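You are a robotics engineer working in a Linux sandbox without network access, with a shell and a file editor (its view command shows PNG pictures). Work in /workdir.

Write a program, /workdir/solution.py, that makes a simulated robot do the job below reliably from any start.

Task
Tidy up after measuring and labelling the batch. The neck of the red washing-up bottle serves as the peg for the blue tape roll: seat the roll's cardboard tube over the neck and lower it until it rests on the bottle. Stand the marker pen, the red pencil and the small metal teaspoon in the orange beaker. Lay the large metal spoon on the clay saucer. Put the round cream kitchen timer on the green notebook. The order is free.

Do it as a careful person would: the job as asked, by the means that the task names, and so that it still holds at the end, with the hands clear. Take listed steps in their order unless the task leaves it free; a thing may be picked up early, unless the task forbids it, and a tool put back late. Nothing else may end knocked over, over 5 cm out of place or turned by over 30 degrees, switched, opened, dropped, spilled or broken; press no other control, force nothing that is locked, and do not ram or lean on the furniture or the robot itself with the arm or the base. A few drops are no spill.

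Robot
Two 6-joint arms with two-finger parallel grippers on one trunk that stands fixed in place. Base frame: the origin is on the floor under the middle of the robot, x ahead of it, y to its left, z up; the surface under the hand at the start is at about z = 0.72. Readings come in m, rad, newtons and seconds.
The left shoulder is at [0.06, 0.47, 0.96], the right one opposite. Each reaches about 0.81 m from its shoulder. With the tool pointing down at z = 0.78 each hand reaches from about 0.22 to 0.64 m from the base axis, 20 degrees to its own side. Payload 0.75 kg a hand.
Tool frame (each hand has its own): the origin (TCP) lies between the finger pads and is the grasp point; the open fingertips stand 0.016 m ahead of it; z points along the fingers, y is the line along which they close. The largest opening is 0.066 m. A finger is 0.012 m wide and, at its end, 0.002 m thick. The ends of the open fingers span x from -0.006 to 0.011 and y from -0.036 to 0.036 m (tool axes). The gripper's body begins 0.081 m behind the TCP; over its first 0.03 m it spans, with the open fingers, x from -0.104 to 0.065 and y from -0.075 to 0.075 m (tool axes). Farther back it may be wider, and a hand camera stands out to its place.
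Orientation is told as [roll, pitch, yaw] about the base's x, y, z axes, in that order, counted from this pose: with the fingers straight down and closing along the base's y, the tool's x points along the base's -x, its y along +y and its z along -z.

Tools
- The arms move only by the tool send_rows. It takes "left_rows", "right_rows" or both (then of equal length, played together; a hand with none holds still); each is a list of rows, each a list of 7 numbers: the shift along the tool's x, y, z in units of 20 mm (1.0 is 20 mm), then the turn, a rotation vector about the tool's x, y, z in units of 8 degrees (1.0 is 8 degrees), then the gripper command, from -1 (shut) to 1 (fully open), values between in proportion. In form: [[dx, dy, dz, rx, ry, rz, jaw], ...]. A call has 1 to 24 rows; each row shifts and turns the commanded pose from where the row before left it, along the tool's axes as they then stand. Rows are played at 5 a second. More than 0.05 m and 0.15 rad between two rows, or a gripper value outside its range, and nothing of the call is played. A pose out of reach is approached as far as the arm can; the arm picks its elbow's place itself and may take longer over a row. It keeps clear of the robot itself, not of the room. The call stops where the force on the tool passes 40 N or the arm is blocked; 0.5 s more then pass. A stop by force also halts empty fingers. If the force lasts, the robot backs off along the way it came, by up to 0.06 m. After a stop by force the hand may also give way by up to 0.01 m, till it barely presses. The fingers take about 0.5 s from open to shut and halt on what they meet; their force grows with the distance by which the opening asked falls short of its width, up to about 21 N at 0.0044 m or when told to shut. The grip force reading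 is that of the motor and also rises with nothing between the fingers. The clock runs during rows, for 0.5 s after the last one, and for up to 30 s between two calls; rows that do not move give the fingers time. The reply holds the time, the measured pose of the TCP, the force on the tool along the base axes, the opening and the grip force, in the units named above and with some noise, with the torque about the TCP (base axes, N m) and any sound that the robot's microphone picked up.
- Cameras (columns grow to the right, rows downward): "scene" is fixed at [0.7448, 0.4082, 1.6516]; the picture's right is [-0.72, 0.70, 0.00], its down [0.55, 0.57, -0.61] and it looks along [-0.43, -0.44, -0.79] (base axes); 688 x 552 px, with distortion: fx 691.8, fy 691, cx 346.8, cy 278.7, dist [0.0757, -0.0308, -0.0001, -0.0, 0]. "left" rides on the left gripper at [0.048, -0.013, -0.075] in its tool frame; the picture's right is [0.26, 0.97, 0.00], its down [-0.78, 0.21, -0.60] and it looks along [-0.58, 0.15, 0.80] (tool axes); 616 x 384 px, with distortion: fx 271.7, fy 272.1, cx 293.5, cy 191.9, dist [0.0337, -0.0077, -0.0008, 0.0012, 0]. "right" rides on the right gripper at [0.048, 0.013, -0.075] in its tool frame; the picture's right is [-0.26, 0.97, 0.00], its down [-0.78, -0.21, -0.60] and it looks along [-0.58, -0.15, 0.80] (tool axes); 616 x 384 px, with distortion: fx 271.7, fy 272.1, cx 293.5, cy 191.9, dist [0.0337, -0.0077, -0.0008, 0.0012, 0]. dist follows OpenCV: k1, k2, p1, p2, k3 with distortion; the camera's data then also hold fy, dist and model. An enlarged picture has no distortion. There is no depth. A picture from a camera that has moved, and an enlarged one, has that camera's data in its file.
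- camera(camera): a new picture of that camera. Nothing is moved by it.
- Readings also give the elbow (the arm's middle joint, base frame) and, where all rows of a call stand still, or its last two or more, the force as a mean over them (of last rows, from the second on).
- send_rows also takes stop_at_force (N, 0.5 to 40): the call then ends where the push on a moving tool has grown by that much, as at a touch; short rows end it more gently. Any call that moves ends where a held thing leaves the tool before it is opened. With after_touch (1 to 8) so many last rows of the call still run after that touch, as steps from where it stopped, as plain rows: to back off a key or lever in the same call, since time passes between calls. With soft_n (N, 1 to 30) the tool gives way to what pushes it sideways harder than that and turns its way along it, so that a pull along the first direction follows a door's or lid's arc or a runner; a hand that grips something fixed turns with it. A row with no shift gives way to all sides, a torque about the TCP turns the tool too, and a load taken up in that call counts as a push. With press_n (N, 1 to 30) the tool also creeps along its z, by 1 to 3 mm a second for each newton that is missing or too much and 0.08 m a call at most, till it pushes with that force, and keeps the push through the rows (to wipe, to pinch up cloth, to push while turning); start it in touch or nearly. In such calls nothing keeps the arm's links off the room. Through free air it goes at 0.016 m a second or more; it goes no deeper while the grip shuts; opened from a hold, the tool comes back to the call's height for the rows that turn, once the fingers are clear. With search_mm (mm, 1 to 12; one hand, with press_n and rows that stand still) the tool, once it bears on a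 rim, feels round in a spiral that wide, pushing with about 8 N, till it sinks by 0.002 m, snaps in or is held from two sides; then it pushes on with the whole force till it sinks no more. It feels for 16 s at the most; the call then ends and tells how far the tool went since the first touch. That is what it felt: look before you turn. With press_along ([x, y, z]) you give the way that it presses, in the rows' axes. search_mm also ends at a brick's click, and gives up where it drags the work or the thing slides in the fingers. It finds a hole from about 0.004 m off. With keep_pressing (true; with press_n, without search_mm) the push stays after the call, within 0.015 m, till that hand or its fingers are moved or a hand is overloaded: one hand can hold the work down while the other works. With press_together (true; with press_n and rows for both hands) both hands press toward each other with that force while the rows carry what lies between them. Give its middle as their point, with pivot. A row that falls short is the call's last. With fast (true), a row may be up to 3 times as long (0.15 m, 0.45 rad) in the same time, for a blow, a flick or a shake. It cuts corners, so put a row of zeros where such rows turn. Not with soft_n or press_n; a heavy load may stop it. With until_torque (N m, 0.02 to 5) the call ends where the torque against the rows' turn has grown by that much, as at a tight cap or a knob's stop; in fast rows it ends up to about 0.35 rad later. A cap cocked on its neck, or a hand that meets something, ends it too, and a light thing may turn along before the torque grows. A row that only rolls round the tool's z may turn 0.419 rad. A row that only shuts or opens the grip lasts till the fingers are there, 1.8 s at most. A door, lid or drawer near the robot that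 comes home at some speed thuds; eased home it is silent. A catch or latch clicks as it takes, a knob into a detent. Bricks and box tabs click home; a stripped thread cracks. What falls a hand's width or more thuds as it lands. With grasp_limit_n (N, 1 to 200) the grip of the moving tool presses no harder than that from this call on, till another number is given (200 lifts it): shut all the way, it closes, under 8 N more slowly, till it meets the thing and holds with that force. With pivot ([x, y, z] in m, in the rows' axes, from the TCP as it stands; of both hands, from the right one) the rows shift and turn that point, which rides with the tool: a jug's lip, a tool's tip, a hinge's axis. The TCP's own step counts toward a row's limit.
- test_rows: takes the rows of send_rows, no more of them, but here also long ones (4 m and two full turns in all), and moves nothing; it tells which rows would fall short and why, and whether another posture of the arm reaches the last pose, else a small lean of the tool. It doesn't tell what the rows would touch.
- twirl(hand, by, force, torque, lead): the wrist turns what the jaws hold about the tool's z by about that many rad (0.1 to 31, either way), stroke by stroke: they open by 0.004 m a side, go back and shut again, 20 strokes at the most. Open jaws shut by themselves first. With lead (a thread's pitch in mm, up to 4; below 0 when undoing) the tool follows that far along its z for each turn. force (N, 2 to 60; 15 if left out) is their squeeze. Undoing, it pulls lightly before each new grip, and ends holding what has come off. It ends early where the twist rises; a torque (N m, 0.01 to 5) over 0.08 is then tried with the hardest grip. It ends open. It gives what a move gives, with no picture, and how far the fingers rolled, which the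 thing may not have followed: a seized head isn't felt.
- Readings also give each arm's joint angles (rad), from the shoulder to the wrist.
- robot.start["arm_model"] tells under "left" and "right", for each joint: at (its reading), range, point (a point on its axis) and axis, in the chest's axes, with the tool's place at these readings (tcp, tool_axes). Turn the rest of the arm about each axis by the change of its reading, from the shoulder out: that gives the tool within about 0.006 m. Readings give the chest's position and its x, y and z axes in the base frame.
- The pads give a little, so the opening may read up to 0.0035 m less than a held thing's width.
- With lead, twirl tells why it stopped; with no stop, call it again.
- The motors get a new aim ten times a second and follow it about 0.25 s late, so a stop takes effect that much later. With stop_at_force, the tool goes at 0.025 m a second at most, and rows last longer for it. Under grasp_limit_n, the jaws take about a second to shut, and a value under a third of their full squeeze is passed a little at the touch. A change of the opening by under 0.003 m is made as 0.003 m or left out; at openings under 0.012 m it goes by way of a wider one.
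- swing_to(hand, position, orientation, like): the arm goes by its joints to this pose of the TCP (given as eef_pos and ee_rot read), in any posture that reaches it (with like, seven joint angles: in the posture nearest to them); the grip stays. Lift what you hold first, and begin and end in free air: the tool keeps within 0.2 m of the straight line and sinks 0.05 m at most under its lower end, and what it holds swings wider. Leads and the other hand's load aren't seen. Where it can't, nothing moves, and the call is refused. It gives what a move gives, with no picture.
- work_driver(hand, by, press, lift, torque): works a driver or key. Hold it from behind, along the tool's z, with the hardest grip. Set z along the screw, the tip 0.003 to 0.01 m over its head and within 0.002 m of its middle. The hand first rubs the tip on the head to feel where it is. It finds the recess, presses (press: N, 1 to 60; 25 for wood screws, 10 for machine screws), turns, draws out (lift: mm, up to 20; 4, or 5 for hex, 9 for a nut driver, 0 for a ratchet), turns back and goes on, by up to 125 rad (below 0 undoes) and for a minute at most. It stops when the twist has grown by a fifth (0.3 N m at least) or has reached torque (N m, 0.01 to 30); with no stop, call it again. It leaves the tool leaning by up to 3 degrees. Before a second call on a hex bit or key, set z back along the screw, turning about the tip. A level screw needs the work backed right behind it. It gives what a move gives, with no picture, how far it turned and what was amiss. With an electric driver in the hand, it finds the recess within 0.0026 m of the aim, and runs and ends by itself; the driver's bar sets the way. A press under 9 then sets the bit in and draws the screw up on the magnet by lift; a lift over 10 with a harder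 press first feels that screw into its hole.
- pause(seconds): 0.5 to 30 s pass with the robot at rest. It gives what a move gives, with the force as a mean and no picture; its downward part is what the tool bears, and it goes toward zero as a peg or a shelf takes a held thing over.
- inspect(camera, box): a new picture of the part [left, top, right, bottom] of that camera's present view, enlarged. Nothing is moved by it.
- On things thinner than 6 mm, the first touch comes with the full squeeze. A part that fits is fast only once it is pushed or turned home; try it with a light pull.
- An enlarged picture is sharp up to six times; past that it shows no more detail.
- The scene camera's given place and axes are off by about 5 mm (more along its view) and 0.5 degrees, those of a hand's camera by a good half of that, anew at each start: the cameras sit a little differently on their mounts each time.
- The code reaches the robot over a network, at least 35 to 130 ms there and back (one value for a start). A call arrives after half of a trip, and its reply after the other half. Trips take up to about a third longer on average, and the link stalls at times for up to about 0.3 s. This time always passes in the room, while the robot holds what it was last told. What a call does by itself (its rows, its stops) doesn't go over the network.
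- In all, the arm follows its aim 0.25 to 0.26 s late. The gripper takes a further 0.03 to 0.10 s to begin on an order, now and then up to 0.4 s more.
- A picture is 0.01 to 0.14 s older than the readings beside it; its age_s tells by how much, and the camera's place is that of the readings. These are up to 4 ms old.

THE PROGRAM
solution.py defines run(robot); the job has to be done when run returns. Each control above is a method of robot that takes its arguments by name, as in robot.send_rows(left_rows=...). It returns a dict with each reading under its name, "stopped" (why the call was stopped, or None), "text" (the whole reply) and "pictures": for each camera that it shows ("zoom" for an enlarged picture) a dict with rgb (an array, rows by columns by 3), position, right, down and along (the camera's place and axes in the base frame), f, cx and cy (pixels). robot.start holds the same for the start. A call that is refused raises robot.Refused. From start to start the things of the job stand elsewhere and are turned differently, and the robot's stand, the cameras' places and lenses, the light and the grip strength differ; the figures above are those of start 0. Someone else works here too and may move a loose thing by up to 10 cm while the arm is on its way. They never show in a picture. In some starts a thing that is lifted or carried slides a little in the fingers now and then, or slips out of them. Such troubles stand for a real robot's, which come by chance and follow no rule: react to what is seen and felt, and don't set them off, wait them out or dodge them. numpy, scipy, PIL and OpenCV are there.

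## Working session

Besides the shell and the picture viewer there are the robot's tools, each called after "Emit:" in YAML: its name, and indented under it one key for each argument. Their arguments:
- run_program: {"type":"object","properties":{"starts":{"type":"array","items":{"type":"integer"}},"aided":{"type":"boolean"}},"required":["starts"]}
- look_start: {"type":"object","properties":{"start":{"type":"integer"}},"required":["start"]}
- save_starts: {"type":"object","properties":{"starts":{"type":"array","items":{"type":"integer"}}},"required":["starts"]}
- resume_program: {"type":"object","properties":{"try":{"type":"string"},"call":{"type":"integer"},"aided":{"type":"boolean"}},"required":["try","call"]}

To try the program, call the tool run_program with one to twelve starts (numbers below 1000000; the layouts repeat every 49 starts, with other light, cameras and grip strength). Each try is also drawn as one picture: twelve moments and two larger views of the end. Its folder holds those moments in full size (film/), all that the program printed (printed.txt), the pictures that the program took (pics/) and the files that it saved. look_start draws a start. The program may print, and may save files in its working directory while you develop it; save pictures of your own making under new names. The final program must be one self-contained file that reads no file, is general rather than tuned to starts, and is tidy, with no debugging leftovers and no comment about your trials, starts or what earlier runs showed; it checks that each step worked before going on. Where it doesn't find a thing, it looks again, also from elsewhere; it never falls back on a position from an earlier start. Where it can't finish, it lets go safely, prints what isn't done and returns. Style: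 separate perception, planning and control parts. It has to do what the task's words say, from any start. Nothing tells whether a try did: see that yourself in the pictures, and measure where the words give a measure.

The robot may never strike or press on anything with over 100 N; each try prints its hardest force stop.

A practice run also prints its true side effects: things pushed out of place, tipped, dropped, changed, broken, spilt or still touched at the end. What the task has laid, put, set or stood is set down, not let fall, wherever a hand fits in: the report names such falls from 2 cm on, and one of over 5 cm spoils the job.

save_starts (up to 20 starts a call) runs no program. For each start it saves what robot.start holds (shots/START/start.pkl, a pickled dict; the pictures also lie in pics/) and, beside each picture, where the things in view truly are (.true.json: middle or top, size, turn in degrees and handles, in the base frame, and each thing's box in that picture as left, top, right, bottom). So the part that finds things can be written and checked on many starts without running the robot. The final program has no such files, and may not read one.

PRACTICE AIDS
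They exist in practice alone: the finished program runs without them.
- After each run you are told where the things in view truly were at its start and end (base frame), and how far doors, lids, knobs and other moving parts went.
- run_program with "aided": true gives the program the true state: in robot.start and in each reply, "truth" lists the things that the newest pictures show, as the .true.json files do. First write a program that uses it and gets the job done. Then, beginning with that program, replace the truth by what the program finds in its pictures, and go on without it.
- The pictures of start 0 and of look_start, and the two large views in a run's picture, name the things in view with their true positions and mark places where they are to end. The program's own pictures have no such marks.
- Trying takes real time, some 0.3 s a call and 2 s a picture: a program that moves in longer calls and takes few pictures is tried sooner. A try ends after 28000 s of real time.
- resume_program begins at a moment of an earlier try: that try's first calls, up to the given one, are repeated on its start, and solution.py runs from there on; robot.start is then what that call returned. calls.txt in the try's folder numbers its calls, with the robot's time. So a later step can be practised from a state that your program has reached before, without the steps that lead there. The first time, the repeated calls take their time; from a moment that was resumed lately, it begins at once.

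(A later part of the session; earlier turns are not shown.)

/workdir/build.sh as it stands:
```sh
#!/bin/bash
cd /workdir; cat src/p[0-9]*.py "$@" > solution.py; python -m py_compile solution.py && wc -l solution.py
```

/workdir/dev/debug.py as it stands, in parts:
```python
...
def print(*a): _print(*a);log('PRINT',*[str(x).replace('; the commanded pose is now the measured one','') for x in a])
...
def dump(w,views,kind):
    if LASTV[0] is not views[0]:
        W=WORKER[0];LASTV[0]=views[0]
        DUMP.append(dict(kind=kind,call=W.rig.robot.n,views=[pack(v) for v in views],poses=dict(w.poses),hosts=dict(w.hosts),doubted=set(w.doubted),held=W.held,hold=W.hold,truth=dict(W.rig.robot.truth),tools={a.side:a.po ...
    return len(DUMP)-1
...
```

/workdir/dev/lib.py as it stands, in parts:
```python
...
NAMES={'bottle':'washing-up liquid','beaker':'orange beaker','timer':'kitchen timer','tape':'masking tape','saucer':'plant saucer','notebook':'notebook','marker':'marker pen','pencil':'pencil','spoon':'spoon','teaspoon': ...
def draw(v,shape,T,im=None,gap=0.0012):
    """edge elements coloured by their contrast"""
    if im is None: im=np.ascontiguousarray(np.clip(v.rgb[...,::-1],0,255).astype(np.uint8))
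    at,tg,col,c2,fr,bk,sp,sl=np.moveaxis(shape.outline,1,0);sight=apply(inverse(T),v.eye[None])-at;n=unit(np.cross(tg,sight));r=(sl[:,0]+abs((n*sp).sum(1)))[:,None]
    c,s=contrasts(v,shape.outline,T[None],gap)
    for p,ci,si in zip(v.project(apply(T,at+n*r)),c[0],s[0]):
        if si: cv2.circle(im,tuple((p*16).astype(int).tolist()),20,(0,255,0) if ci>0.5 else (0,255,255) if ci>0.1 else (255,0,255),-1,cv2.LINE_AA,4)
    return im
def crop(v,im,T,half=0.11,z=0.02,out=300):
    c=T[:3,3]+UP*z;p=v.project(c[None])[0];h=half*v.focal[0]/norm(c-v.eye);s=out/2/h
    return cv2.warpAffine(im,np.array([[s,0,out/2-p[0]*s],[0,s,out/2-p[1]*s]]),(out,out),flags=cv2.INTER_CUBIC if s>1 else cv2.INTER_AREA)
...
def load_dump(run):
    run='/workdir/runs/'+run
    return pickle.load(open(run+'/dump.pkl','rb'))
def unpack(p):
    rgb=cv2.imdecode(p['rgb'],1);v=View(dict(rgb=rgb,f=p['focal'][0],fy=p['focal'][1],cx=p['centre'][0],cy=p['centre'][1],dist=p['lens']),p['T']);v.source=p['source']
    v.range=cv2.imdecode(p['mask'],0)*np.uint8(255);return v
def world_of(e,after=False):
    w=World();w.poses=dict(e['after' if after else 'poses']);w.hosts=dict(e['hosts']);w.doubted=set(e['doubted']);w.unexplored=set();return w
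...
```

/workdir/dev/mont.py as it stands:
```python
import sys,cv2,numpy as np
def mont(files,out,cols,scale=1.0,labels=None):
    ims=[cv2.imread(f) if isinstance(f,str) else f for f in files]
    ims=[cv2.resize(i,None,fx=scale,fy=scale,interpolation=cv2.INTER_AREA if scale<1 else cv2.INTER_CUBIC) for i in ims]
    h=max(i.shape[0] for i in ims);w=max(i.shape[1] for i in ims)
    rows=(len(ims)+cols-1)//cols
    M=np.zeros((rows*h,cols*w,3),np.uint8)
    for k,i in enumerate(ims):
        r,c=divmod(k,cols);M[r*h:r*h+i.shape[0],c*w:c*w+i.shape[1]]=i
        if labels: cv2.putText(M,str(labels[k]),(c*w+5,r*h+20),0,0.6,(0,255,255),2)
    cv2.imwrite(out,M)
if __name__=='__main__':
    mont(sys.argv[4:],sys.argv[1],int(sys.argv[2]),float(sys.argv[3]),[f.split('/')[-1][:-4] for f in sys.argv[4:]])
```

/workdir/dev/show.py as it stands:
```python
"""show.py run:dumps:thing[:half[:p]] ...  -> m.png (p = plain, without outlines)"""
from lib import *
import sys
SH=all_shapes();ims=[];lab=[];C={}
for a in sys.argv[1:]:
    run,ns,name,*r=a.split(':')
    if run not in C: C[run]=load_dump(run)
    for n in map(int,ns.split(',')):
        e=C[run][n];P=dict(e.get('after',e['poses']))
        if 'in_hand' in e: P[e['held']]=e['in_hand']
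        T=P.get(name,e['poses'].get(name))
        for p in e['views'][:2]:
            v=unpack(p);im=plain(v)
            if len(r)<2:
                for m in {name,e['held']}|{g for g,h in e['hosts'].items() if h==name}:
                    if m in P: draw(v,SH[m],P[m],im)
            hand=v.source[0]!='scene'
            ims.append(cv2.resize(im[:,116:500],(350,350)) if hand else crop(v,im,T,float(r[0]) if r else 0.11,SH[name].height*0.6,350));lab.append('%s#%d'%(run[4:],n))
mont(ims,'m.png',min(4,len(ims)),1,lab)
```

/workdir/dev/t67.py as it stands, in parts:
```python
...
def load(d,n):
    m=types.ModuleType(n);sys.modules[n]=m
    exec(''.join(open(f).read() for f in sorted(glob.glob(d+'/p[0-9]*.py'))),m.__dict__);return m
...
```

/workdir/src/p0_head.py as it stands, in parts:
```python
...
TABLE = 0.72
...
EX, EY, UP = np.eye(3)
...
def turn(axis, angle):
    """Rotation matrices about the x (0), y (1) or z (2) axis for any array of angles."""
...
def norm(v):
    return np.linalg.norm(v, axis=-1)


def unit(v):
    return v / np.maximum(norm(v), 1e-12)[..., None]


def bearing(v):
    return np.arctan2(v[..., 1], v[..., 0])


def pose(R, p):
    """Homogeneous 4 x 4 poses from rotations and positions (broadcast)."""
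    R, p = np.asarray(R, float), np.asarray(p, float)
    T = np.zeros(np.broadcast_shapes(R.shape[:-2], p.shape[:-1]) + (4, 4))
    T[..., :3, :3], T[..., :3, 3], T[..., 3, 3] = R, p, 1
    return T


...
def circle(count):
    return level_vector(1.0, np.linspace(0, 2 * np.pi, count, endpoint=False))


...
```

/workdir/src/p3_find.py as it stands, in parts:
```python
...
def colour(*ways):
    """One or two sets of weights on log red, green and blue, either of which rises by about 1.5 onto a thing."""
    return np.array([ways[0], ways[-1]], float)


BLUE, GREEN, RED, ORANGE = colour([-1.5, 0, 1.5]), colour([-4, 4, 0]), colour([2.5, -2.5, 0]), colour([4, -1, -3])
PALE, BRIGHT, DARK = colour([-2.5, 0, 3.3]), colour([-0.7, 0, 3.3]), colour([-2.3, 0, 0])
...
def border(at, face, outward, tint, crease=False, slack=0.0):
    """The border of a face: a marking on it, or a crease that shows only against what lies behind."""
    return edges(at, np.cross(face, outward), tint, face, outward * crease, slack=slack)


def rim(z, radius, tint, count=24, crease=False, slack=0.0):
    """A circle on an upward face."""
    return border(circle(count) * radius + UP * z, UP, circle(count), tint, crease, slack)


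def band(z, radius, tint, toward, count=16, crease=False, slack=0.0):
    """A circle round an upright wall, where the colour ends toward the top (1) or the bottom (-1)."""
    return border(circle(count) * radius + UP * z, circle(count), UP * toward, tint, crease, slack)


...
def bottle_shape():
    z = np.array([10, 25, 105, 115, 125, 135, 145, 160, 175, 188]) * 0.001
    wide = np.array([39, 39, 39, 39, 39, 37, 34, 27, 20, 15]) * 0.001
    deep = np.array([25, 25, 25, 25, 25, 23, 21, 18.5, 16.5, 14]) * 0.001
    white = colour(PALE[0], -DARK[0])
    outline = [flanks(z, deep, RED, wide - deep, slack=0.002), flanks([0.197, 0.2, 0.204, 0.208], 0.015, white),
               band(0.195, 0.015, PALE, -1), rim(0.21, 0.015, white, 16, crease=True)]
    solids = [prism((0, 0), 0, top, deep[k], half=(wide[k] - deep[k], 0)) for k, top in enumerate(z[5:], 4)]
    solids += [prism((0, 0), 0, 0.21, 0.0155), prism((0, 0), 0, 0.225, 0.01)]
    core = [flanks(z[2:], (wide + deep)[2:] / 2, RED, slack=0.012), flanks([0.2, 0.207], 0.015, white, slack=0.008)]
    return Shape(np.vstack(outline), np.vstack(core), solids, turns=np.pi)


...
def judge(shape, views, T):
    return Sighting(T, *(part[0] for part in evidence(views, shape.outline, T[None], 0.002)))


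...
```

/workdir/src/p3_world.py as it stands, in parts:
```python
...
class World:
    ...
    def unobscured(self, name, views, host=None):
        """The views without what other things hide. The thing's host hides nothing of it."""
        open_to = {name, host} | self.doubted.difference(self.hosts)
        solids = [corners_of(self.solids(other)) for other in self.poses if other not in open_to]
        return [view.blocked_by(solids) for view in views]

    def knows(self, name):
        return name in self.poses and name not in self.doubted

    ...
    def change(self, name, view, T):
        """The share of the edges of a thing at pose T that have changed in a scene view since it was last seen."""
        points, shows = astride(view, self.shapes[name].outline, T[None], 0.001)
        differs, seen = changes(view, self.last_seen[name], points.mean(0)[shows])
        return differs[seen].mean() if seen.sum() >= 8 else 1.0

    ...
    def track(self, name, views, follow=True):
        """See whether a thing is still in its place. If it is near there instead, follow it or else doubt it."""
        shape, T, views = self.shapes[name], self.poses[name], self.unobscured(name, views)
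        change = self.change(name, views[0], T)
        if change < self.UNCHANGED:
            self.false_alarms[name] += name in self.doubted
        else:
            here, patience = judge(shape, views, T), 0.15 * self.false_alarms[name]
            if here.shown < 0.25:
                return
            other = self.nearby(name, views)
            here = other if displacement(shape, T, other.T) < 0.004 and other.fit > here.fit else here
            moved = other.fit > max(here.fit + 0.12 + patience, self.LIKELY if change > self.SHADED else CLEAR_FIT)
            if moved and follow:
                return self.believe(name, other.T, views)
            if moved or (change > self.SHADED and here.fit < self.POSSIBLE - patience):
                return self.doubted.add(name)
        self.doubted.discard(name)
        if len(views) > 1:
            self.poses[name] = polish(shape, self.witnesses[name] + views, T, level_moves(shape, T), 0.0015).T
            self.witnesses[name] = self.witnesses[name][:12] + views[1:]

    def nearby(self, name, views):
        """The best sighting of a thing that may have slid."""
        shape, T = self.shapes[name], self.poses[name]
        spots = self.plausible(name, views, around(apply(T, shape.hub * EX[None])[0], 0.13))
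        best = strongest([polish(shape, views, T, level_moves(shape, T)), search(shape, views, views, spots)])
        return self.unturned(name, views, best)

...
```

View /workdir/dev/m.png

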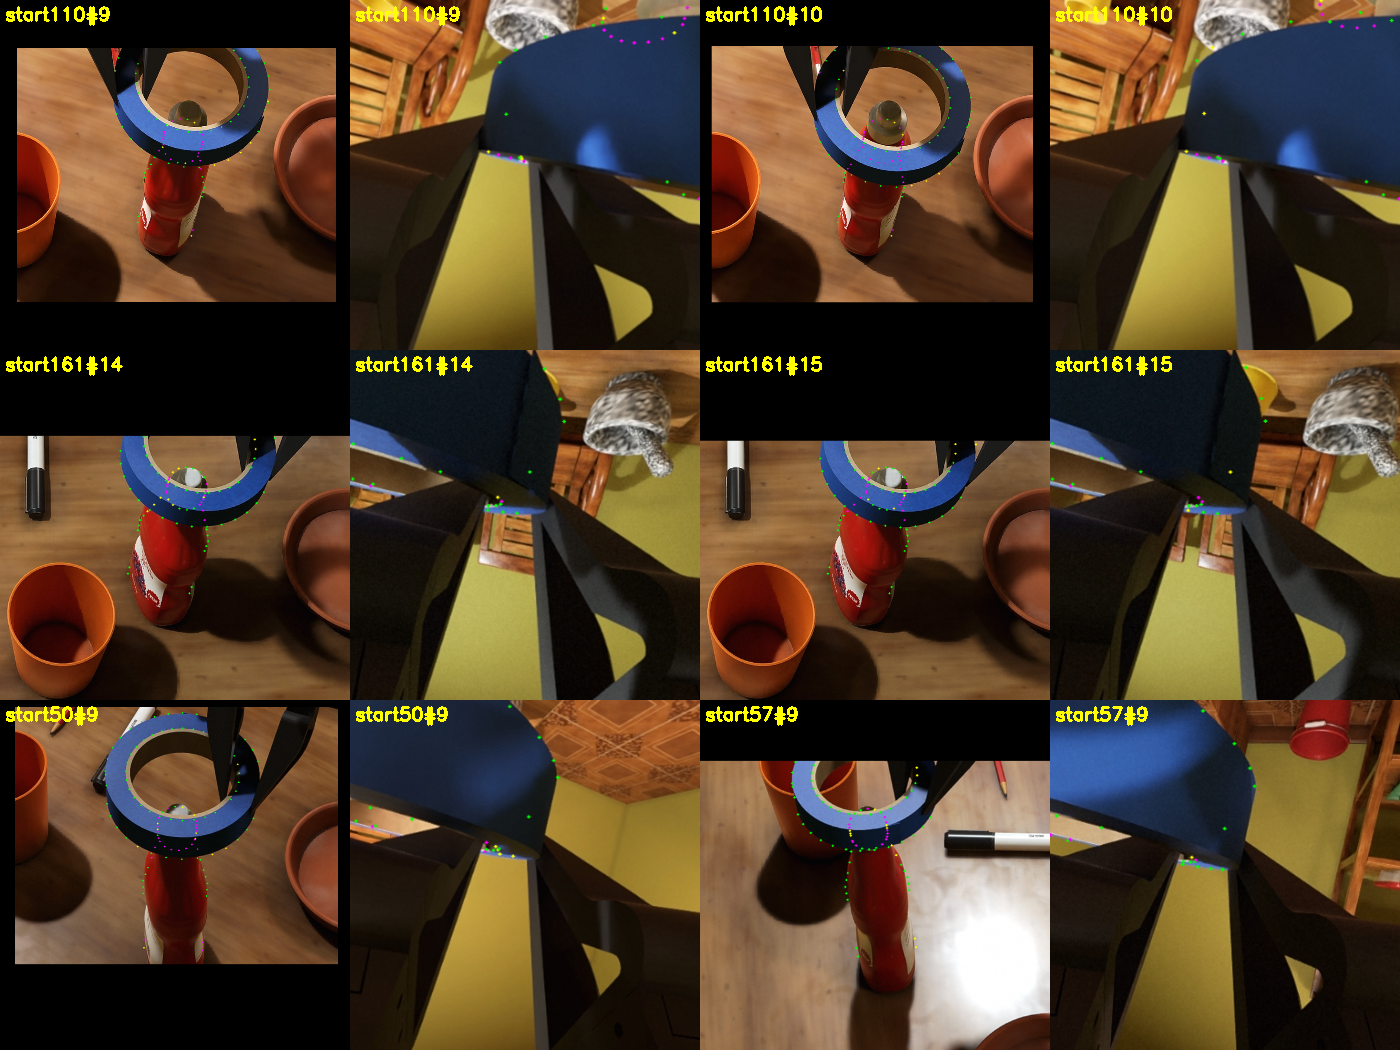

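```bash
cd /workdir/dev && cat > t85.py <<'E'
from lib import *
import glob,os,sys
from multiprocessing import Pool
def shape(a,b,z,n=16,slack=0.002):
    s=bottle_shape()
    if a:
        foot=border(circle(n)*[a,b,0]+UP*z,unit(circle(n)*[b,a,0]),-UP,RED,crease=True,slack=slack)
        s.outline=np.vstack([s.outline,foot])
    return s
V=[shape(0,0,0),shape(0.039,0.025,0.003,24),shape(0.037,0.023,0.001,24),shape(0.035,0.022,0.0,24),shape(0.039,0.025,0.006,24)]
def one(run):
    try: D=load_dump(run)
    except Exception: return []
    R=[]
    for n,e in enumerate(D):
        held=e['held']=='tape' and len(e['views'])>1
        if not (held or n==1) or not e.get('truth') or 'bottle' not in e['poses'] or NAMES['bottle'] not in e['truth']: continue
        t=e['truth'][NAMES['bottle']];P=e['poses']
        g=np.mean([P[k][:2,3]-e['truth'][NAMES[k]]['centre'][:2] for k in ('beaker','saucer') if k in P],0)
        if norm(g)>0.006: continue
        w=world_of(e)
        if held: w.poses['tape']=e.get('in_hand',e.get('after',P)['tape'])
        T=pose(turn(2,np.radians(t['yaw'])),[*(t['centre'][:2]+g),TABLE]);w.poses['bottle']=T
        views=w.unobscured('bottle',[unpack(p) for p in e['views']]);o=[]
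        for s in V:
            w.shapes['bottle']=s;h=judge(s,views,T)
            if h.shown<0.2: break
            b=w.nearby('bottle',views);o+=[h.fit,b.fit,norm(b.T[:2,3]-T[:2,3])*1000]
        else: R.append((run,n,held,o))
    return R
runs=[os.path.basename(os.path.dirname(p)) for p in sorted(glob.glob('/workdir/runs/0[4-9]*/dump.pkl'))]
with Pool(2) as p: R=sum(p.map(one,runs),[])
pickle.dump(R,open('t85.pkl','wb'))
for held in (False,True):
    A=np.array([o for *_,h,o in R if h==held]).reshape(-1,len(V),3);print('held',held,len(A))
    for k in range(len(V)):
        a=A[:,k];false=(a[:,2]>4)&(a[:,1]>np.maximum(a[:,0]+0.12,0.52))
        print(k,'fit here',np.percentile(a[:,0],[10,50]),'best',np.percentile(a[:,1],[10,50]),'err',np.percentile(a[:,2],[50,75,90,97,100]),'false',false.sum())
E
OMP_NUM_THREADS=1 timeout 1500 python t85.py
```

```text
held False 89
0 fit here [0.574 0.679] best [0.677 0.749] err [ 1.081  1.513  2.69   4.606 18.435] false 1
1 fit here [0.608 0.715] best [0.683 0.745] err [1.027 1.33  1.592 2.499 3.728] false 0
2 fit here [0.544 0.657] best [0.644 0.723] err [1.285 1.593 2.143 3.206 3.795] false 0
3 fit here [0.49  0.617] best [0.621 0.707] err [1.378 1.978 2.58  3.569 3.939] false 0
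4 fit here [0.566 0.682] best [0.674 0.741] err [1.158 1.805 2.59  3.493 3.868] false 0
held True 91
0 fit here [0.432 0.628] best [0.604 0.747] err [ 2.081  3.515  6.828 15.172 19.156] false 10
1 fit here [0.546 0.697] best [0.645 0.781] err [ 1.351  1.826  2.971  5.569 32.6  ] false 3
2 fit here [0.455 0.624] best [0.61  0.752] err [ 1.976  2.677  3.516  5.871 30.992] false 3
3 fit here [0.349 0.548] best [0.595 0.728] err [ 2.581  3.512  4.034 10.026 33.275] false 10
4 fit here [0.458 0.667] best [0.664 0.782] err [ 2.029  2.628  3.656  5.612 31.481] false 5
```

```bash
cd /workdir && python - <<'E'
p='src/p3_find.py';s=open(p).read()
s=s.replace('''    white = colour(PALE[0], -DARK[0])
''','''    white, foot = colour(PALE[0], -DARK[0]), np.array([wide[0], deep[0], 0])
''').replace('''               band(0.195, 0.015, PALE, -1), rim(0.21, 0.015, white, 16, crease=True)]
''','''               band(0.195, 0.015, PALE, -1), rim(0.21, 0.015, white, 16, crease=True),
               border(circle(24) * foot + UP * 0.003, unit(circle(24) * foot[[1, 0, 2]]), -UP, RED, True, 0.002)]
''')
open(p,'w').write(s)
E
sed -n '/^def bottle_shape/,/^def notebook/p' src/p3_find.py; cd dev; python - <<'E'
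import pickle,numpy as np
for r,n,h,o in pickle.load(open('t85.pkl','rb')):
    if o[5]>3.8: print(r,n,h,np.round(o[:6],2))
E
cat t82.py | sed 's/^V=\[.*/V=[bottle_shape()]/' > t86.py; OMP_NUM_THREADS=1 timeout 500 python t86.py
```

```text
def bottle_shape():
    z = np.array([10, 25, 105, 115, 125, 135, 145, 160, 175, 188]) * 0.001
    wide = np.array([39, 39, 39, 39, 39, 37, 34, 27, 20, 15]) * 0.001
    deep = np.array([25, 25, 25, 25, 25, 23, 21, 18.5, 16.5, 14]) * 0.001
    white, foot = colour(PALE[0], -DARK[0]), np.array([wide[0], deep[0], 0])
    outline = [flanks(z, deep, RED, wide - deep, slack=0.002), flanks([0.197, 0.2, 0.204, 0.208], 0.015, white),
               band(0.195, 0.015, PALE, -1), rim(0.21, 0.015, white, 16, crease=True),
               border(circle(24) * foot + UP * 0.003, unit(circle(24) * foot[[1, 0, 2]]), -UP, RED, True, 0.002)]
    solids = [prism((0, 0), 0, top, deep[k], half=(wide[k] - deep[k], 0)) for k, top in enumerate(z[5:], 4)]
    solids += [prism((0, 0), 0, 0.21, 0.0155), prism((0, 0), 0, 0.225, 0.01)]
    core = [flanks(z[2:], (wide + deep)[2:] / 2, RED, slack=0.012), flanks([0.2, 0.207], 0.015, white, slack=0.008)]
    return Shape(np.vstack(outline), np.vstack(core), solids, turns=np.pi)


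def notebook_shape():
043_start50 9 True [0.43 0.58 8.12 0.38 0.55 9.42]
043_start56 9 True [ 0.51  0.59 11.21  0.47  0.48  8.21]
044_start106 9 True [0.68 0.88 3.92 0.68 0.88 3.94]
044_start106 10 True [0.67 0.85 4.13 0.68 0.86 4.44]
044_start110 9 True [ 0.43  0.6  15.39  0.44  0.65 32.6 ]
106
104
059_start172 [9.74 0.84 0.79]
median [0.805 0.927 0.738]
p90 [1.352 1.524 0.849]
max [9.738 3.392 0.914]
min [0.098 0.188 0.504]
```

```bash
cd /workdir/dev && cat > t87.py <<'E'
from lib import *
ims=[];lab=[]
for run,n,prev in (('044_start110',9,6),('044_start110',10,6),('043_start50',9,6),('043_start56',9,6)):
    D=load_dump(run);e=D[n];t=e['truth'][NAMES['bottle']];P=e['poses']
    g=np.mean([P[k][:2,3]-e['truth'][NAMES[k]]['centre'][:2] for k in ('beaker','saucer') if k in P],0)
    w=world_of(e);w.poses['tape']=e.get('in_hand',e.get('after',P)['tape'])
    T=pose(turn(2,np.radians(t['yaw'])),[*(t['centre'][:2]+g),TABLE]);w.poses['bottle']=T;s=w.shapes['bottle']
    w.last_seen['bottle']=world_of(D[prev]).unobscured('bottle',[unpack(D[prev]['views'][0])])[0]
    views=w.unobscured('bottle',[unpack(p) for p in e['views']])
    b=w.nearby('bottle',views);h=judge(s,views,T)
    print(run,n,D[prev]['kind'],len(D[prev]['views']),'change %.2f'%w.change('bottle',views[0],T),'here %.2f/%.2f other %.2f/%.2f'%(h.fit,h.shown,b.fit,b.shown),np.round((b.T-T)[:2,3]*1000))
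    for v in views:
        j=judge(s,[v],T);k=judge(s,[v],b.T);print('    view here %.2f/%.2f other %.2f/%.2f'%(j.evidence,j.shown,k.evidence,k.shown))
    for X in (T,b.T): ims.append(crop(views[0],draw(views[0],s,X),T,0.13,0.11,350));lab.append(run[4:]+'#%d'%n)
mont(ims,'m.png',4,1,lab)
E
python t87.py
```

```text
044_start110 9 track 1 change 0.05 here 0.44/0.31 other 0.65/0.23 [-32.  -3.]
    view here 0.05/0.31 other 0.12/0.23
    view here 0.00/0.00 other 0.00/0.00
044_start110 10 track 1 change 0.00 here 0.31/0.23 other 0.59/0.20 [-32.  -2.]
    view here 0.00/0.23 other 0.10/0.20
    view here 0.00/0.00 other 0.00/0.00
043_start50 9 track 1 change 0.00 here 0.38/0.24 other 0.55/0.28 [7. 6.]
    view here 0.03/0.24 other 0.09/0.28
    view here 0.00/0.00 other 0.00/0.00
043_start56 9 track 1 change 0.00 here 0.47/0.21 other 0.48/0.20 [ 8. -1.]
    view here 0.06/0.21 other 0.06/0.20
    view here 0.00/0.00 other 0.00/0.00
```

View /workdir/dev/m.png

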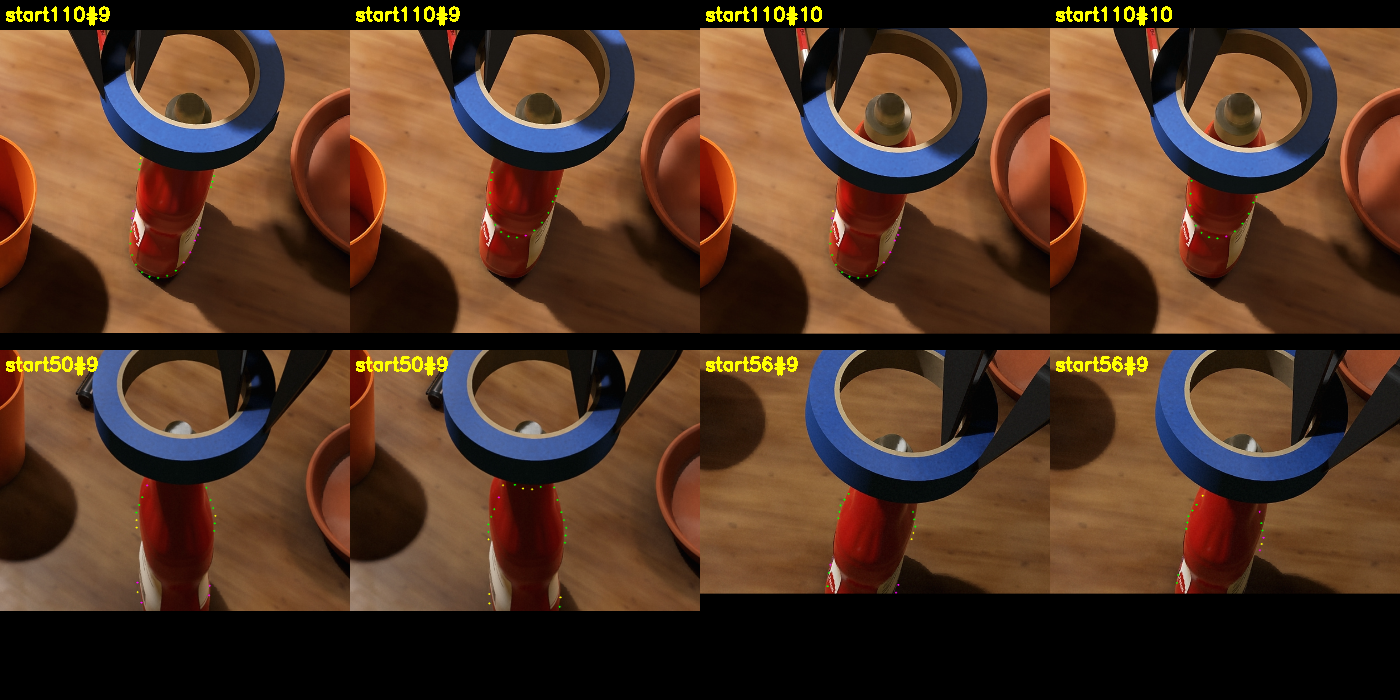

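```bash
cd /workdir && sed -i 's/if here.shown < 0.25:/if here.shown < 0.18:/' src/p3_world.py && cd dev && cat > t88.py <<'E'
from lib import *
import glob,os
from multiprocessing import Pool
def one(run):
    try: D=load_dump(run)
    except Exception: return []
    R=[];prev=None
    for n,e in enumerate(D):
        if n==0 or not e.get('truth') or 'bottle' not in e['poses'] or NAMES['bottle'] not in e['truth']: continue
        P=e['poses'];t=e['truth'][NAMES['bottle']]
        g=np.mean([P[k][:2,3]-e['truth'][NAMES[k]]['centre'][:2] for k in ('beaker','saucer') if k in P],0)
        if norm(g)>0.006: g=g*0
        table=len(e['views'])==1
        if prev is not None and (table or e['held']=='tape'):
            w=world_of(e);w.witnesses={k:[] for k in w.shapes}
            if e['held']=='tape': w.poses['tape']=e.get('in_hand',e.get('after',P)['tape'])
            w.last_seen['bottle']=prev;w.witnesses['bottle']=[prev]
            c=t['centre'][:2]+g;was=norm(P['bottle'][:2,3]-c)*1000
            views=[unpack(p) for p in e['views']]
            w.track('bottle',views)
            now=norm(w.poses['bottle'][:2,3]-c)*1000;dy=(np.degrees(bearing(w.poses['bottle'][:3,0]))-t['yaw']+90)%180-90
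            R.append((run,n,e['held'],round(was,1),round(now,1),round(dy),w.knows('bottle')))
        if table:
            v=unpack(e['views'][0]);prev=world_of(e,'after' in e).unobscured('bottle',[v])[0] if 'bottle' in e.get('after',P) else prev
    return R
runs=[os.path.basename(os.path.dirname(p)) for p in sorted(glob.glob('/workdir/runs/0[4-9]*/dump.pkl'))]
with Pool(2) as p: R=sum(p.map(one,runs),[])
print(len(R))
for r in R:
    if (r[3]>8 and r[2]) or r[3]>15 or r[4]>r[3]+3 or not r[6]: print(*r)
E
OMP_NUM_THREADS=1 timeout 1700 python t88.py
```

```text
832
040_start5 6 None 3.8 12.1 57 True
044_start106 9 tape 0.6 3.9 24 True
044_start110 10 tape 16.0 7.7 6 True
044_start110 11 tape 13.0 2.3 2 True
044_start110 12 None 15.8 15.8 -3 True
044_start110 17 None 15.8 15.8 -3 True
044_start110 22 None 16.0 16.0 -3 True
044_start110 27 None 16.1 16.1 -3 True
044_start110 32 None 16.1 16.1 -3 True
056_start32 28 None 113.5 113.5 7 True
056_start32 33 None 113.5 113.5 7 True
059_start172 10 tape 9.7 1.4 -6 True
059_start172 11 tape 9.7 10.2 -4 True
```

```bash
cd /workdir/dev && cat ../runs/056_start32/log.txt | cut -c1-170; python - <<'E'
from lib import *
for run in ('056_start32','040_start5'):
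  D=load_dump(run)
  for n,e in enumerate(D):
    if len(e['views'])>1: continue
    P=e.get('after',e['poses']);t=e['truth'].get(NAMES['bottle'])
    print(n,e['kind'],e['call'],len(e['views']),'bottle',None if 'bottle' not in P else (np.round(P['bottle'][:2,3]*1000,1),round(np.degrees(bearing(P['bottle'][:3,0])))),t and (t['centre'],t.get('yaw')),e['truth'][NAMES['tape']]['centre'])
E
python show.py 056_start32:23,28,33:bottle:0.2 040_start5:1,6:bottle:0.14
```

```text
  34    retake left moved -0,0,-1
  97    retake right moved 0,0,-0
 205 PLAN timer  right 0.3 [0.86 0.56 0.97]
 232    shut call 81 w 60.8 tcp 510,-341,24
 237    likeness 0.84 true 514,-345,65 yaw -79.0 tilt 0
 237    take call 84 w 60.8 true 514,-345,65 yaw -79.0 tilt 0 
 248   #4 in hand 1.00 resid 1,3,1 tilt-0 -> shift 2,1,4 swing 5 resid 4,5,2 tilt-5
 255   #5 in hand 1.00 resid 3,6,3 tilt+5
 272    lower -1/4 -1/4 -0/5 -0/4 0/3 0/4 1/10 miss 1,2,1
 276    set_down call 106 w  true 308,-350,30 yaw -155.0 tilt 0 thought 305,-353,43
 286   #7 confirm timer 0.76 at 308,-350,13 yaw 99 moved 3.7  
 289 PLAN tape  left 1.3 [0.14 0.93 0.83]
 317    shut call 130 w 17.2 tcp 336,128,26
 319    take call 131 w 17.2 true 368,100,63 yaw -92.0 tilt 1 
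 331   #10 in hand 0.96 resid -0,2,1 tilt+1 -> shift 1,2,-1 swing -0 resid -0,-0,1 tilt+1
 348    lower 2/5 2/6 1/5 1/3 miss 1,1,-1
 352    set_down call 150 w  true 593,107,141 yaw -168.0 tilt 1 thought 593,103,140
 368   #12 confirm tape 0 tilt 1 0.78 at 594,103,128 yaw -4 moved 1.0  
 370 PLAN spoon  left 0.3 [0.54 0.42 0.2 ]
 396    shut call 173 w 9.6 tcp 263,127,17
 399    take call 174 w 9.6 true 261,80,59 yaw -90.0 tilt 1 
 407   #15 in hand 0.94 resid 0,1,1 tilt+1 -> shift -2,-0,-0 swing 1 resid 1,-1,0 tilt+2
 426    lower -0/6 -0/6 -1/5 -1/5 -0/5 miss -0,-0,-0
 432    set_down call 192 w  true 396,269,26 yaw -51.0 tilt 9 thought 396,268,23
 447   #17 confirm spoon 0.75 at 398,264,15 yaw -51 moved 6.3  true 396,269,26 yaw -51.0 tilt 9
 450 PLAN teaspoon  right 0.2 [0.53 0.52 0.24]
 477    shut call 218 w 8.0 tcp 463,-212,16
 479    take call 219 w 8.0 true 518,-204,57 yaw 5.0 tilt 0 
 495   #20 in hand 0.98 resid -1,0,-2 tilt+0
 513    lower -1/5 -1/5 -2/5 -1/6 miss -0,0,-1
 517    set_down call 236 w  true 574,-50,69 yaw -137.0 tilt 70 thought 575,-52,71
 542 PLAN marker  right 1.6 [0.54 0.4  0.26]
 571    shut call 259 w 19.2 tcp 361,-43,21
 573    take call 260 w 19.2 true 404,-13,59 yaw -148.0 tilt 1 
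 589   #25 in hand 0.99 resid -1,-0,-3 tilt+0 -> shift -1,-2,0 swing 1 resid -0,-2,-2 tilt-0
 603 PRINT the bottle has been moved, perhaps into the way
 607 PLAN marker  right 0.9 [0.5  0.05 0.87]
 631   #26 in hand 0.92 resid 2,-1,1 tilt-0
 652    lower 1/6 1/5 2/6 2/5 miss -0,1,2
 656    set_down call 293 w  true 564,-61,68 yaw 41.0 tilt 64 thought 567,-58,65
 680 PLAN pencil  right 1.0 [0.51 0.48 0.43]
 707    shut call 317 w 6.0 tcp 361,-152,15
 709    take call 318 w 6.0 true 313,-122,57 yaw 152.0 tilt 1 
 720   #31 in hand 0.96 resid 1,0,2 tilt-1 -> shift -2,-0,0 swing 1 resid -0,0,0 tilt-0
 741    lower 1/4 3/6 -2/6 1/6 miss 1,1,1
 745    set_down call 335 w  true 557,-53,86 yaw 173.0 tilt 77 thought 578,-59,79
 761 end, calls 345 MB 530
0 find 10 1 bottle (array([593.3, 102.7]), -4) ([0.593, 0.106, 0.832], -11.0) [0.37, 0.1, 0.732]
1 track 64 1 bottle (array([593.3, 102.7]), -4) ([0.593, 0.106, 0.832], -11.0) [0.37, 0.1, 0.732]
7 track 115 1 bottle (array([593.3, 102.7]), -4) ([0.593, 0.106, 0.832], -11.0) [0.37, 0.1, 0.732]
12 track 160 1 bottle (array([593.1, 102.7]), -4) ([0.593, 0.106, 0.832], -11.0) [0.593, 0.107, 0.861]
17 track 203 1 bottle (array([593.1, 102.7]), -4) ([0.593, 0.106, 0.832], -11.0) [0.593, 0.107, 0.861]
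22 track 246 1 bottle (array([593.1, 102.7]), -4) ([0.593, 0.106, 0.832], -11.0) [0.593, 0.107, 0.861]
28 track 304 1 bottle (array([569.2, 214.1]), -4) ([0.593, 0.106, 0.832], -11.0) [0.593, 0.107, 0.861]
33 track 345 1 bottle (array([569.2, 214.1]), -4) ([0.593, 0.106, 0.832], -11.0) [0.593, 0.107, 0.861]
0 find 10 1 bottle (array([660.8,  95.9]), 140) ([0.666, 0.095, 0.832], -50.0) [0.389, 0.153, 0.732]
1 track 61 1 bottle (array([660.8,  95.9]), 140) ([0.666, 0.095, 0.832], -50.0) [0.389, 0.153, 0.732]
6 track 128 1 bottle (array([660.7,  96. ]), 141) ([0.662, 0.094, 0.833], -55.0) [0.661, 0.098, 0.858]
```

View /workdir/dev/m.png

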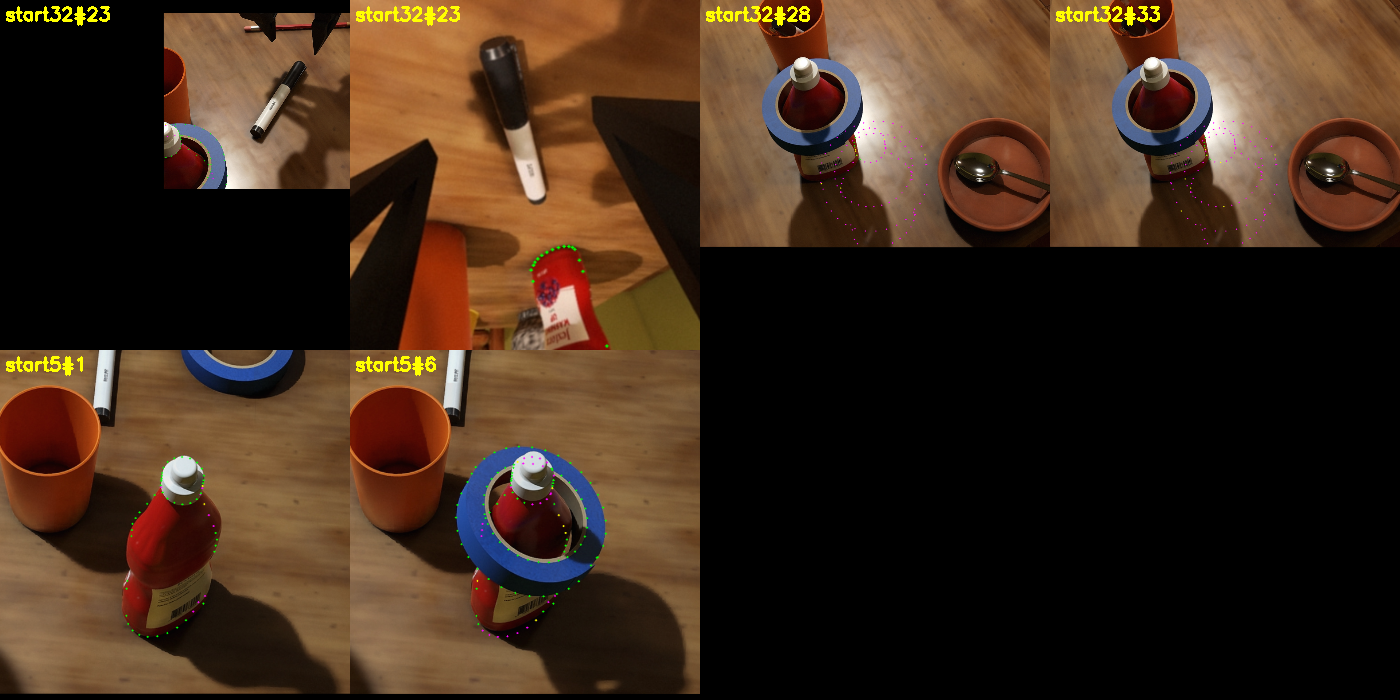

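```bash
cd /workdir && ./build.sh dev/debug.py && python -c "import solution"
```

```text
2323 solution.py
```

Emit:
run_program:
  starts: [172,110,199,216,218,229]
  aided: true

```text
start 172: the program ran to its end; ended at 497 s after 397 calls; force stops 0; side effects: none; picture: runs/060_start172/film.png
truly, at the start (base frame, m): kitchen timer middle [0.574, -0.234, 0.737], turned -161.0 degrees; notebook middle [0.384, -0.454, 0.726], turned -97.0 degrees; spoon middle [0.287, 0.084, 0.729], turned -98.0 degrees; plant saucer middle [0.489, 0.266, 0.734], turned 91.0 degrees; marker pen middle [0.344, -0.066, 0.729], turned 161.0 degrees; orange beaker middle [0.642, -0.027, 0.778], turned -144.0 degrees; pencil middle [0.321, -0.14, 0.724], turned 173.0 degrees; teaspoon middle [0.397, -0.247, 0.727], turned -6.0 degrees; masking tape middle [0.456, 0.077, 0.732], turned -103.0 degrees; washing-up liquid middle [0.639, 0.137, 0.832], turned 78.0 degrees; dial middle [0.574, -0.234, 0.768], turned to 0.0 degrees (shut 0.0, open 355.0)
truly, at the end (base frame, m): kitchen timer middle [0.383, -0.452, 0.75], turned 113.0 degrees; notebook middle [0.384, -0.454, 0.726], turned -97.0 degrees; spoon middle [0.449, 0.261, 0.746], turned 6.0 degrees; plant saucer middle [0.489, 0.266, 0.734], turned 91.0 degrees; marker pen middle [0.653, -0.016, 0.788], turned 9.0 degrees; orange beaker middle [0.659, -0.005, 0.778], turned -148.0 degrees; pencil middle [0.667, -0.02, 0.799], turned 77.0 degrees; teaspoon middle [0.663, 0.01, 0.788], turned -135.0 degrees; masking tape middle [0.64, 0.137, 0.861], turned -83.0 degrees; washing-up liquid middle [0.639, 0.137, 0.832], turned 78.0 degrees; dial middle [0.383, -0.452, 0.781], turned to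 0.0 degrees (shut 0.0, open 355.0)
truly, parts that move: dial turns from 0 (shut) to 355 (open) degrees: 0 at the start, 0 to 0 on the way, 0 at the end
the marker met something on its way down

start 110: the program ran to its end; ended at 623 s after 451 calls; force stops 0; side effects: none; picture: runs/060_start110/film.png
truly, at the start (base frame, m): kitchen timer middle [0.488, -0.21, 0.737], turned -16.0 degrees; notebook middle [0.295, -0.28, 0.726], turned -135.0 degrees; spoon middle [0.239, 0.223, 0.729], turned 97.0 degrees; plant saucer middle [0.466, 0.349, 0.734], turned -89.0 degrees; marker pen middle [0.246, 0.02, 0.729], turned 103.0 degrees; orange beaker middle [0.62, 0.065, 0.778], turned -80.0 degrees; pencil middle [0.37, 0.075, 0.724], turned -153.0 degrees; teaspoon middle [0.473, -0.086, 0.727], turned -24.0 degrees; masking tape middle [0.391, 0.193, 0.732], turned 177.0 degrees; washing-up liquid middle [0.56, 0.197, 0.832], turned 0.0 degrees; dial middle [0.488, -0.21, 0.768], turned to 0.0 degrees (shut 0.0, open 355.0)
truly, at the end (base frame, m): kitchen timer middle [0.294, -0.277, 0.75], turned -84.0 degrees; notebook middle [0.295, -0.28, 0.726], turned -135.0 degrees; spoon middle [0.47, 0.307, 0.746], turned 94.0 degrees; plant saucer middle [0.467, 0.349, 0.734], turned -88.0 degrees; marker pen middle [0.607, 0.063, 0.79], turned 48.0 degrees; orange beaker middle [0.62, 0.065, 0.778], turned -80.0 degrees; pencil middle [0.609, 0.077, 0.799], turned 159.0 degrees; teaspoon middle [0.594, 0.045, 0.792], turned 43.0 degrees; masking tape middle [0.559, 0.196, 0.859], turned -158.0 degrees; washing-up liquid middle [0.56, 0.197, 0.832], turned 1.0 degrees; dial middle [0.294, -0.277, 0.781], turned to 0.4 degrees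 (shut 0.0, open 355.0)
truly, parts that move: dial turns from 0 (shut) to 355 (open) degrees: 0 at the start, 0 to 0.4 on the way, 0.4 at the end
the timer is not where it was
the left arm was stopped: stopped in row 5 (left hand): the held thing left the tool; the commanded pose is now the measured one

start 199: the program ran to its end; ended at 459 s after 347 calls; force stops 0; side effects: none; picture: runs/060_start199/film.png
truly, at the start (base frame, m): kitchen timer middle [0.512, -0.241, 0.737], turned -168.0 degrees; notebook middle [0.342, -0.315, 0.726], turned 95.0 degrees; spoon middle [0.248, 0.056, 0.729], turned 88.0 degrees; plant saucer middle [0.42, 0.24, 0.734], turned -90.0 degrees; marker pen middle [0.357, 0.002, 0.729], turned 6.0 degrees; orange beaker middle [0.618, -0.088, 0.778], turned 99.0 degrees; pencil middle [0.34, -0.092, 0.724], turned -15.0 degrees; teaspoon middle [0.38, -0.2, 0.727], turned 0.0 degrees; masking tape middle [0.37, 0.1, 0.732], turned -90.0 degrees; washing-up liquid middle [0.566, 0.087, 0.832], turned -141.0 degrees; dial middle [0.512, -0.241, 0.768], turned to 0.0 degrees (shut 0.0, open 355.0)
truly, at the end (base frame, m): kitchen timer middle [0.345, -0.311, 0.75], turned -103.0 degrees; notebook middle [0.342, -0.315, 0.726], turned 95.0 degrees; spoon middle [0.419, 0.199, 0.746], turned 87.0 degrees; plant saucer middle [0.42, 0.24, 0.734], turned -90.0 degrees; marker pen middle [0.625, -0.09, 0.787], turned -159.0 degrees; orange beaker middle [0.619, -0.087, 0.778], turned 99.0 degrees; pencil middle [0.623, -0.083, 0.805], turned -11.0 degrees; teaspoon middle [0.636, -0.076, 0.79], turned -148.0 degrees; masking tape middle [0.564, 0.089, 0.861], turned -126.0 degrees; washing-up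 liquid middle [0.566, 0.087, 0.832], turned -141.0 degrees; dial middle [0.345, -0.311, 0.781], turned to 0.0 degrees (shut 0.0, open 355.0)
truly, parts that move: dial turns from 0 (shut) to 355 (open) degrees: 0 at the start, 0 to 0 on the way, 0 at the end

start 216: the program ran to its end; ended at 490 s after 394 calls; force stops 0; side effects: none; picture: runs/060_start216/film.png
truly, at the start (base frame, m): kitchen timer middle [0.508, -0.256, 0.737], turned 6.0 degrees; notebook middle [0.296, -0.242, 0.726], turned 63.0 degrees; spoon middle [0.303, 0.221, 0.729], turned -92.0 degrees; plant saucer middle [0.48, 0.352, 0.734], turned -85.0 degrees; marker pen middle [0.412, 0.042, 0.729], turned 167.0 degrees; orange beaker middle [0.547, -0.008, 0.778], turned 173.0 degrees; pencil middle [0.386, -0.017, 0.724], turned -10.0 degrees; teaspoon middle [0.278, -0.078, 0.727], turned -178.0 degrees; masking tape middle [0.419, 0.151, 0.732], turned 83.0 degrees; washing-up liquid middle [0.663, 0.094, 0.832], turned 150.0 degrees; dial middle [0.508, -0.256, 0.768], turned to 0.0 degrees (shut 0.0, open 355.0)
truly, at the end (base frame, m): kitchen timer middle [0.297, -0.238, 0.75], turned -20.0 degrees; notebook middle [0.296, -0.242, 0.726], turned 63.0 degrees; spoon middle [0.441, 0.357, 0.746], turned -3.0 degrees; plant saucer middle [0.48, 0.352, 0.734], turned -85.0 degrees; marker pen middle [0.557, -0.028, 0.79], turned -122.0 degrees; orange beaker middle [0.547, -0.007, 0.778], turned 173.0 degrees; pencil middle [0.539, -0.02, 0.798], turned 81.0 degrees; teaspoon middle [0.556, 0.002, 0.787], turned -133.0 degrees; masking tape middle [0.661, 0.094, 0.859], turned 179.0 degrees; washing-up liquid middle [0.664, 0.094, 0.832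], turned 150.0 degrees; dial middle [0.297, -0.238, 0.781], turned to 0.0 degrees (shut 0.0, open 355.0)
truly, parts that move: dial turns from 0 (shut) to 355 (open) degrees: 0 at the start, 0 to 0 on the way, 0 at the end

start 218: the program ran to its end; ended at 547 s after 391 calls; force stops 0; side effects: none; picture: runs/060_start218/film.png
truly, at the start (base frame, m): kitchen timer middle [0.514, -0.236, 0.737], turned 29.0 degrees; notebook middle [0.362, -0.472, 0.726], turned -71.0 degrees; spoon middle [0.246, 0.141, 0.729], turned -77.0 degrees; plant saucer middle [0.501, 0.259, 0.734], turned 97.0 degrees; marker pen middle [0.247, -0.056, 0.729], turned -16.0 degrees; orange beaker middle [0.67, -0.076, 0.778], turned 134.0 degrees; pencil middle [0.38, -0.12, 0.724], turned 0.0 degrees; teaspoon middle [0.311, -0.169, 0.727], turned -16.0 degrees; masking tape middle [0.421, 0.054, 0.732], turned 169.0 degrees; washing-up liquid middle [0.54, -0.045, 0.832], turned -83.0 degrees; dial middle [0.514, -0.236, 0.768], turned to 0.0 degrees (shut 0.0, open 355.0); white bottle cap middle [0.731, -0.307, 1.099], turned -46.0 degrees
truly, at the end (base frame, m): kitchen timer middle [0.366, -0.471, 0.75], turned -54.0 degrees; notebook middle [0.362, -0.472, 0.726], turned -71.0 degrees; spoon middle [0.519, 0.296, 0.746], turned -115.0 degrees; plant saucer middle [0.501, 0.259, 0.734], turned 97.0 degrees; marker pen middle [0.66, -0.079, 0.787], turned -97.0 degrees; orange beaker middle [0.67, -0.075, 0.778], turned 134.0 degrees; pencil middle [0.667, -0.077, 0.803], turned -5.0 degrees; teaspoon middle [0.677, -0.067, 0.787], turned -120.0 degrees; masking tape middle [0.538, -0.046, 0.861], turned -129.0 degrees; washing-up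 liquid middle [0.54, -0.045, 0.832], turned -83.0 degrees; dial middle [0.366, -0.471, 0.781], turned to 0.0 degrees (shut 0.0, open 355.0)
truly, parts that move: dial turns from 0 (shut) to 355 (open) degrees: 0 at the start, 0 to 0 on the way, 0 at the end

start 229: the program ran to its end; ended at 557 s after 425 calls; force stops 0; side effects: none; picture: runs/060_start229/film.png
truly, at the start (base frame, m): kitchen timer middle [0.592, -0.28, 0.737], turned -126.0 degrees; notebook middle [0.356, -0.332, 0.726], turned -173.0 degrees; spoon middle [0.274, 0.136, 0.729], turned -92.0 degrees; plant saucer middle [0.413, 0.3, 0.734], turned 82.0 degrees; marker pen middle [0.43, 0.01, 0.729], turned 0.0 degrees; orange beaker middle [0.628, -0.057, 0.778], turned -171.0 degrees; pencil middle [0.443, -0.036, 0.724], turned 3.0 degrees; teaspoon middle [0.389, -0.175, 0.727], turned 178.0 degrees; masking tape middle [0.401, 0.12, 0.732], turned 132.0 degrees; washing-up liquid middle [0.711, 0.132, 0.832], turned 85.0 degrees; dial middle [0.592, -0.28, 0.768], turned to 0.0 degrees (shut 0.0, open 355.0)
truly, at the end (base frame, m): kitchen timer middle [0.353, -0.328, 0.75], turned 166.0 degrees; notebook middle [0.356, -0.332, 0.726], turned -173.0 degrees; spoon middle [0.373, 0.292, 0.746], turned 11.0 degrees; plant saucer middle [0.413, 0.3, 0.734], turned 82.0 degrees; marker pen middle [0.624, -0.034, 0.791], turned 29.0 degrees; orange beaker middle [0.629, -0.056, 0.778], turned -171.0 degrees; pencil middle [0.618, -0.073, 0.799], turned 13.0 degrees; teaspoon middle [0.641, -0.049, 0.788], turned -144.0 degrees; masking tape middle [0.713, 0.135, 0.858], turned 146.0 degrees; washing-up liquid middle [0.712, 0.132, 0.832], turned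 86.0 degrees; dial middle [0.353, -0.328, 0.781], turned to 0.0 degrees (shut 0.0, open 355.0)
truly, parts that move: dial turns from 0 (shut) to 355 (open) degrees: 0 at the start, 0 to 0 on the way, 0 at the end
the teaspoon is not where it was
```

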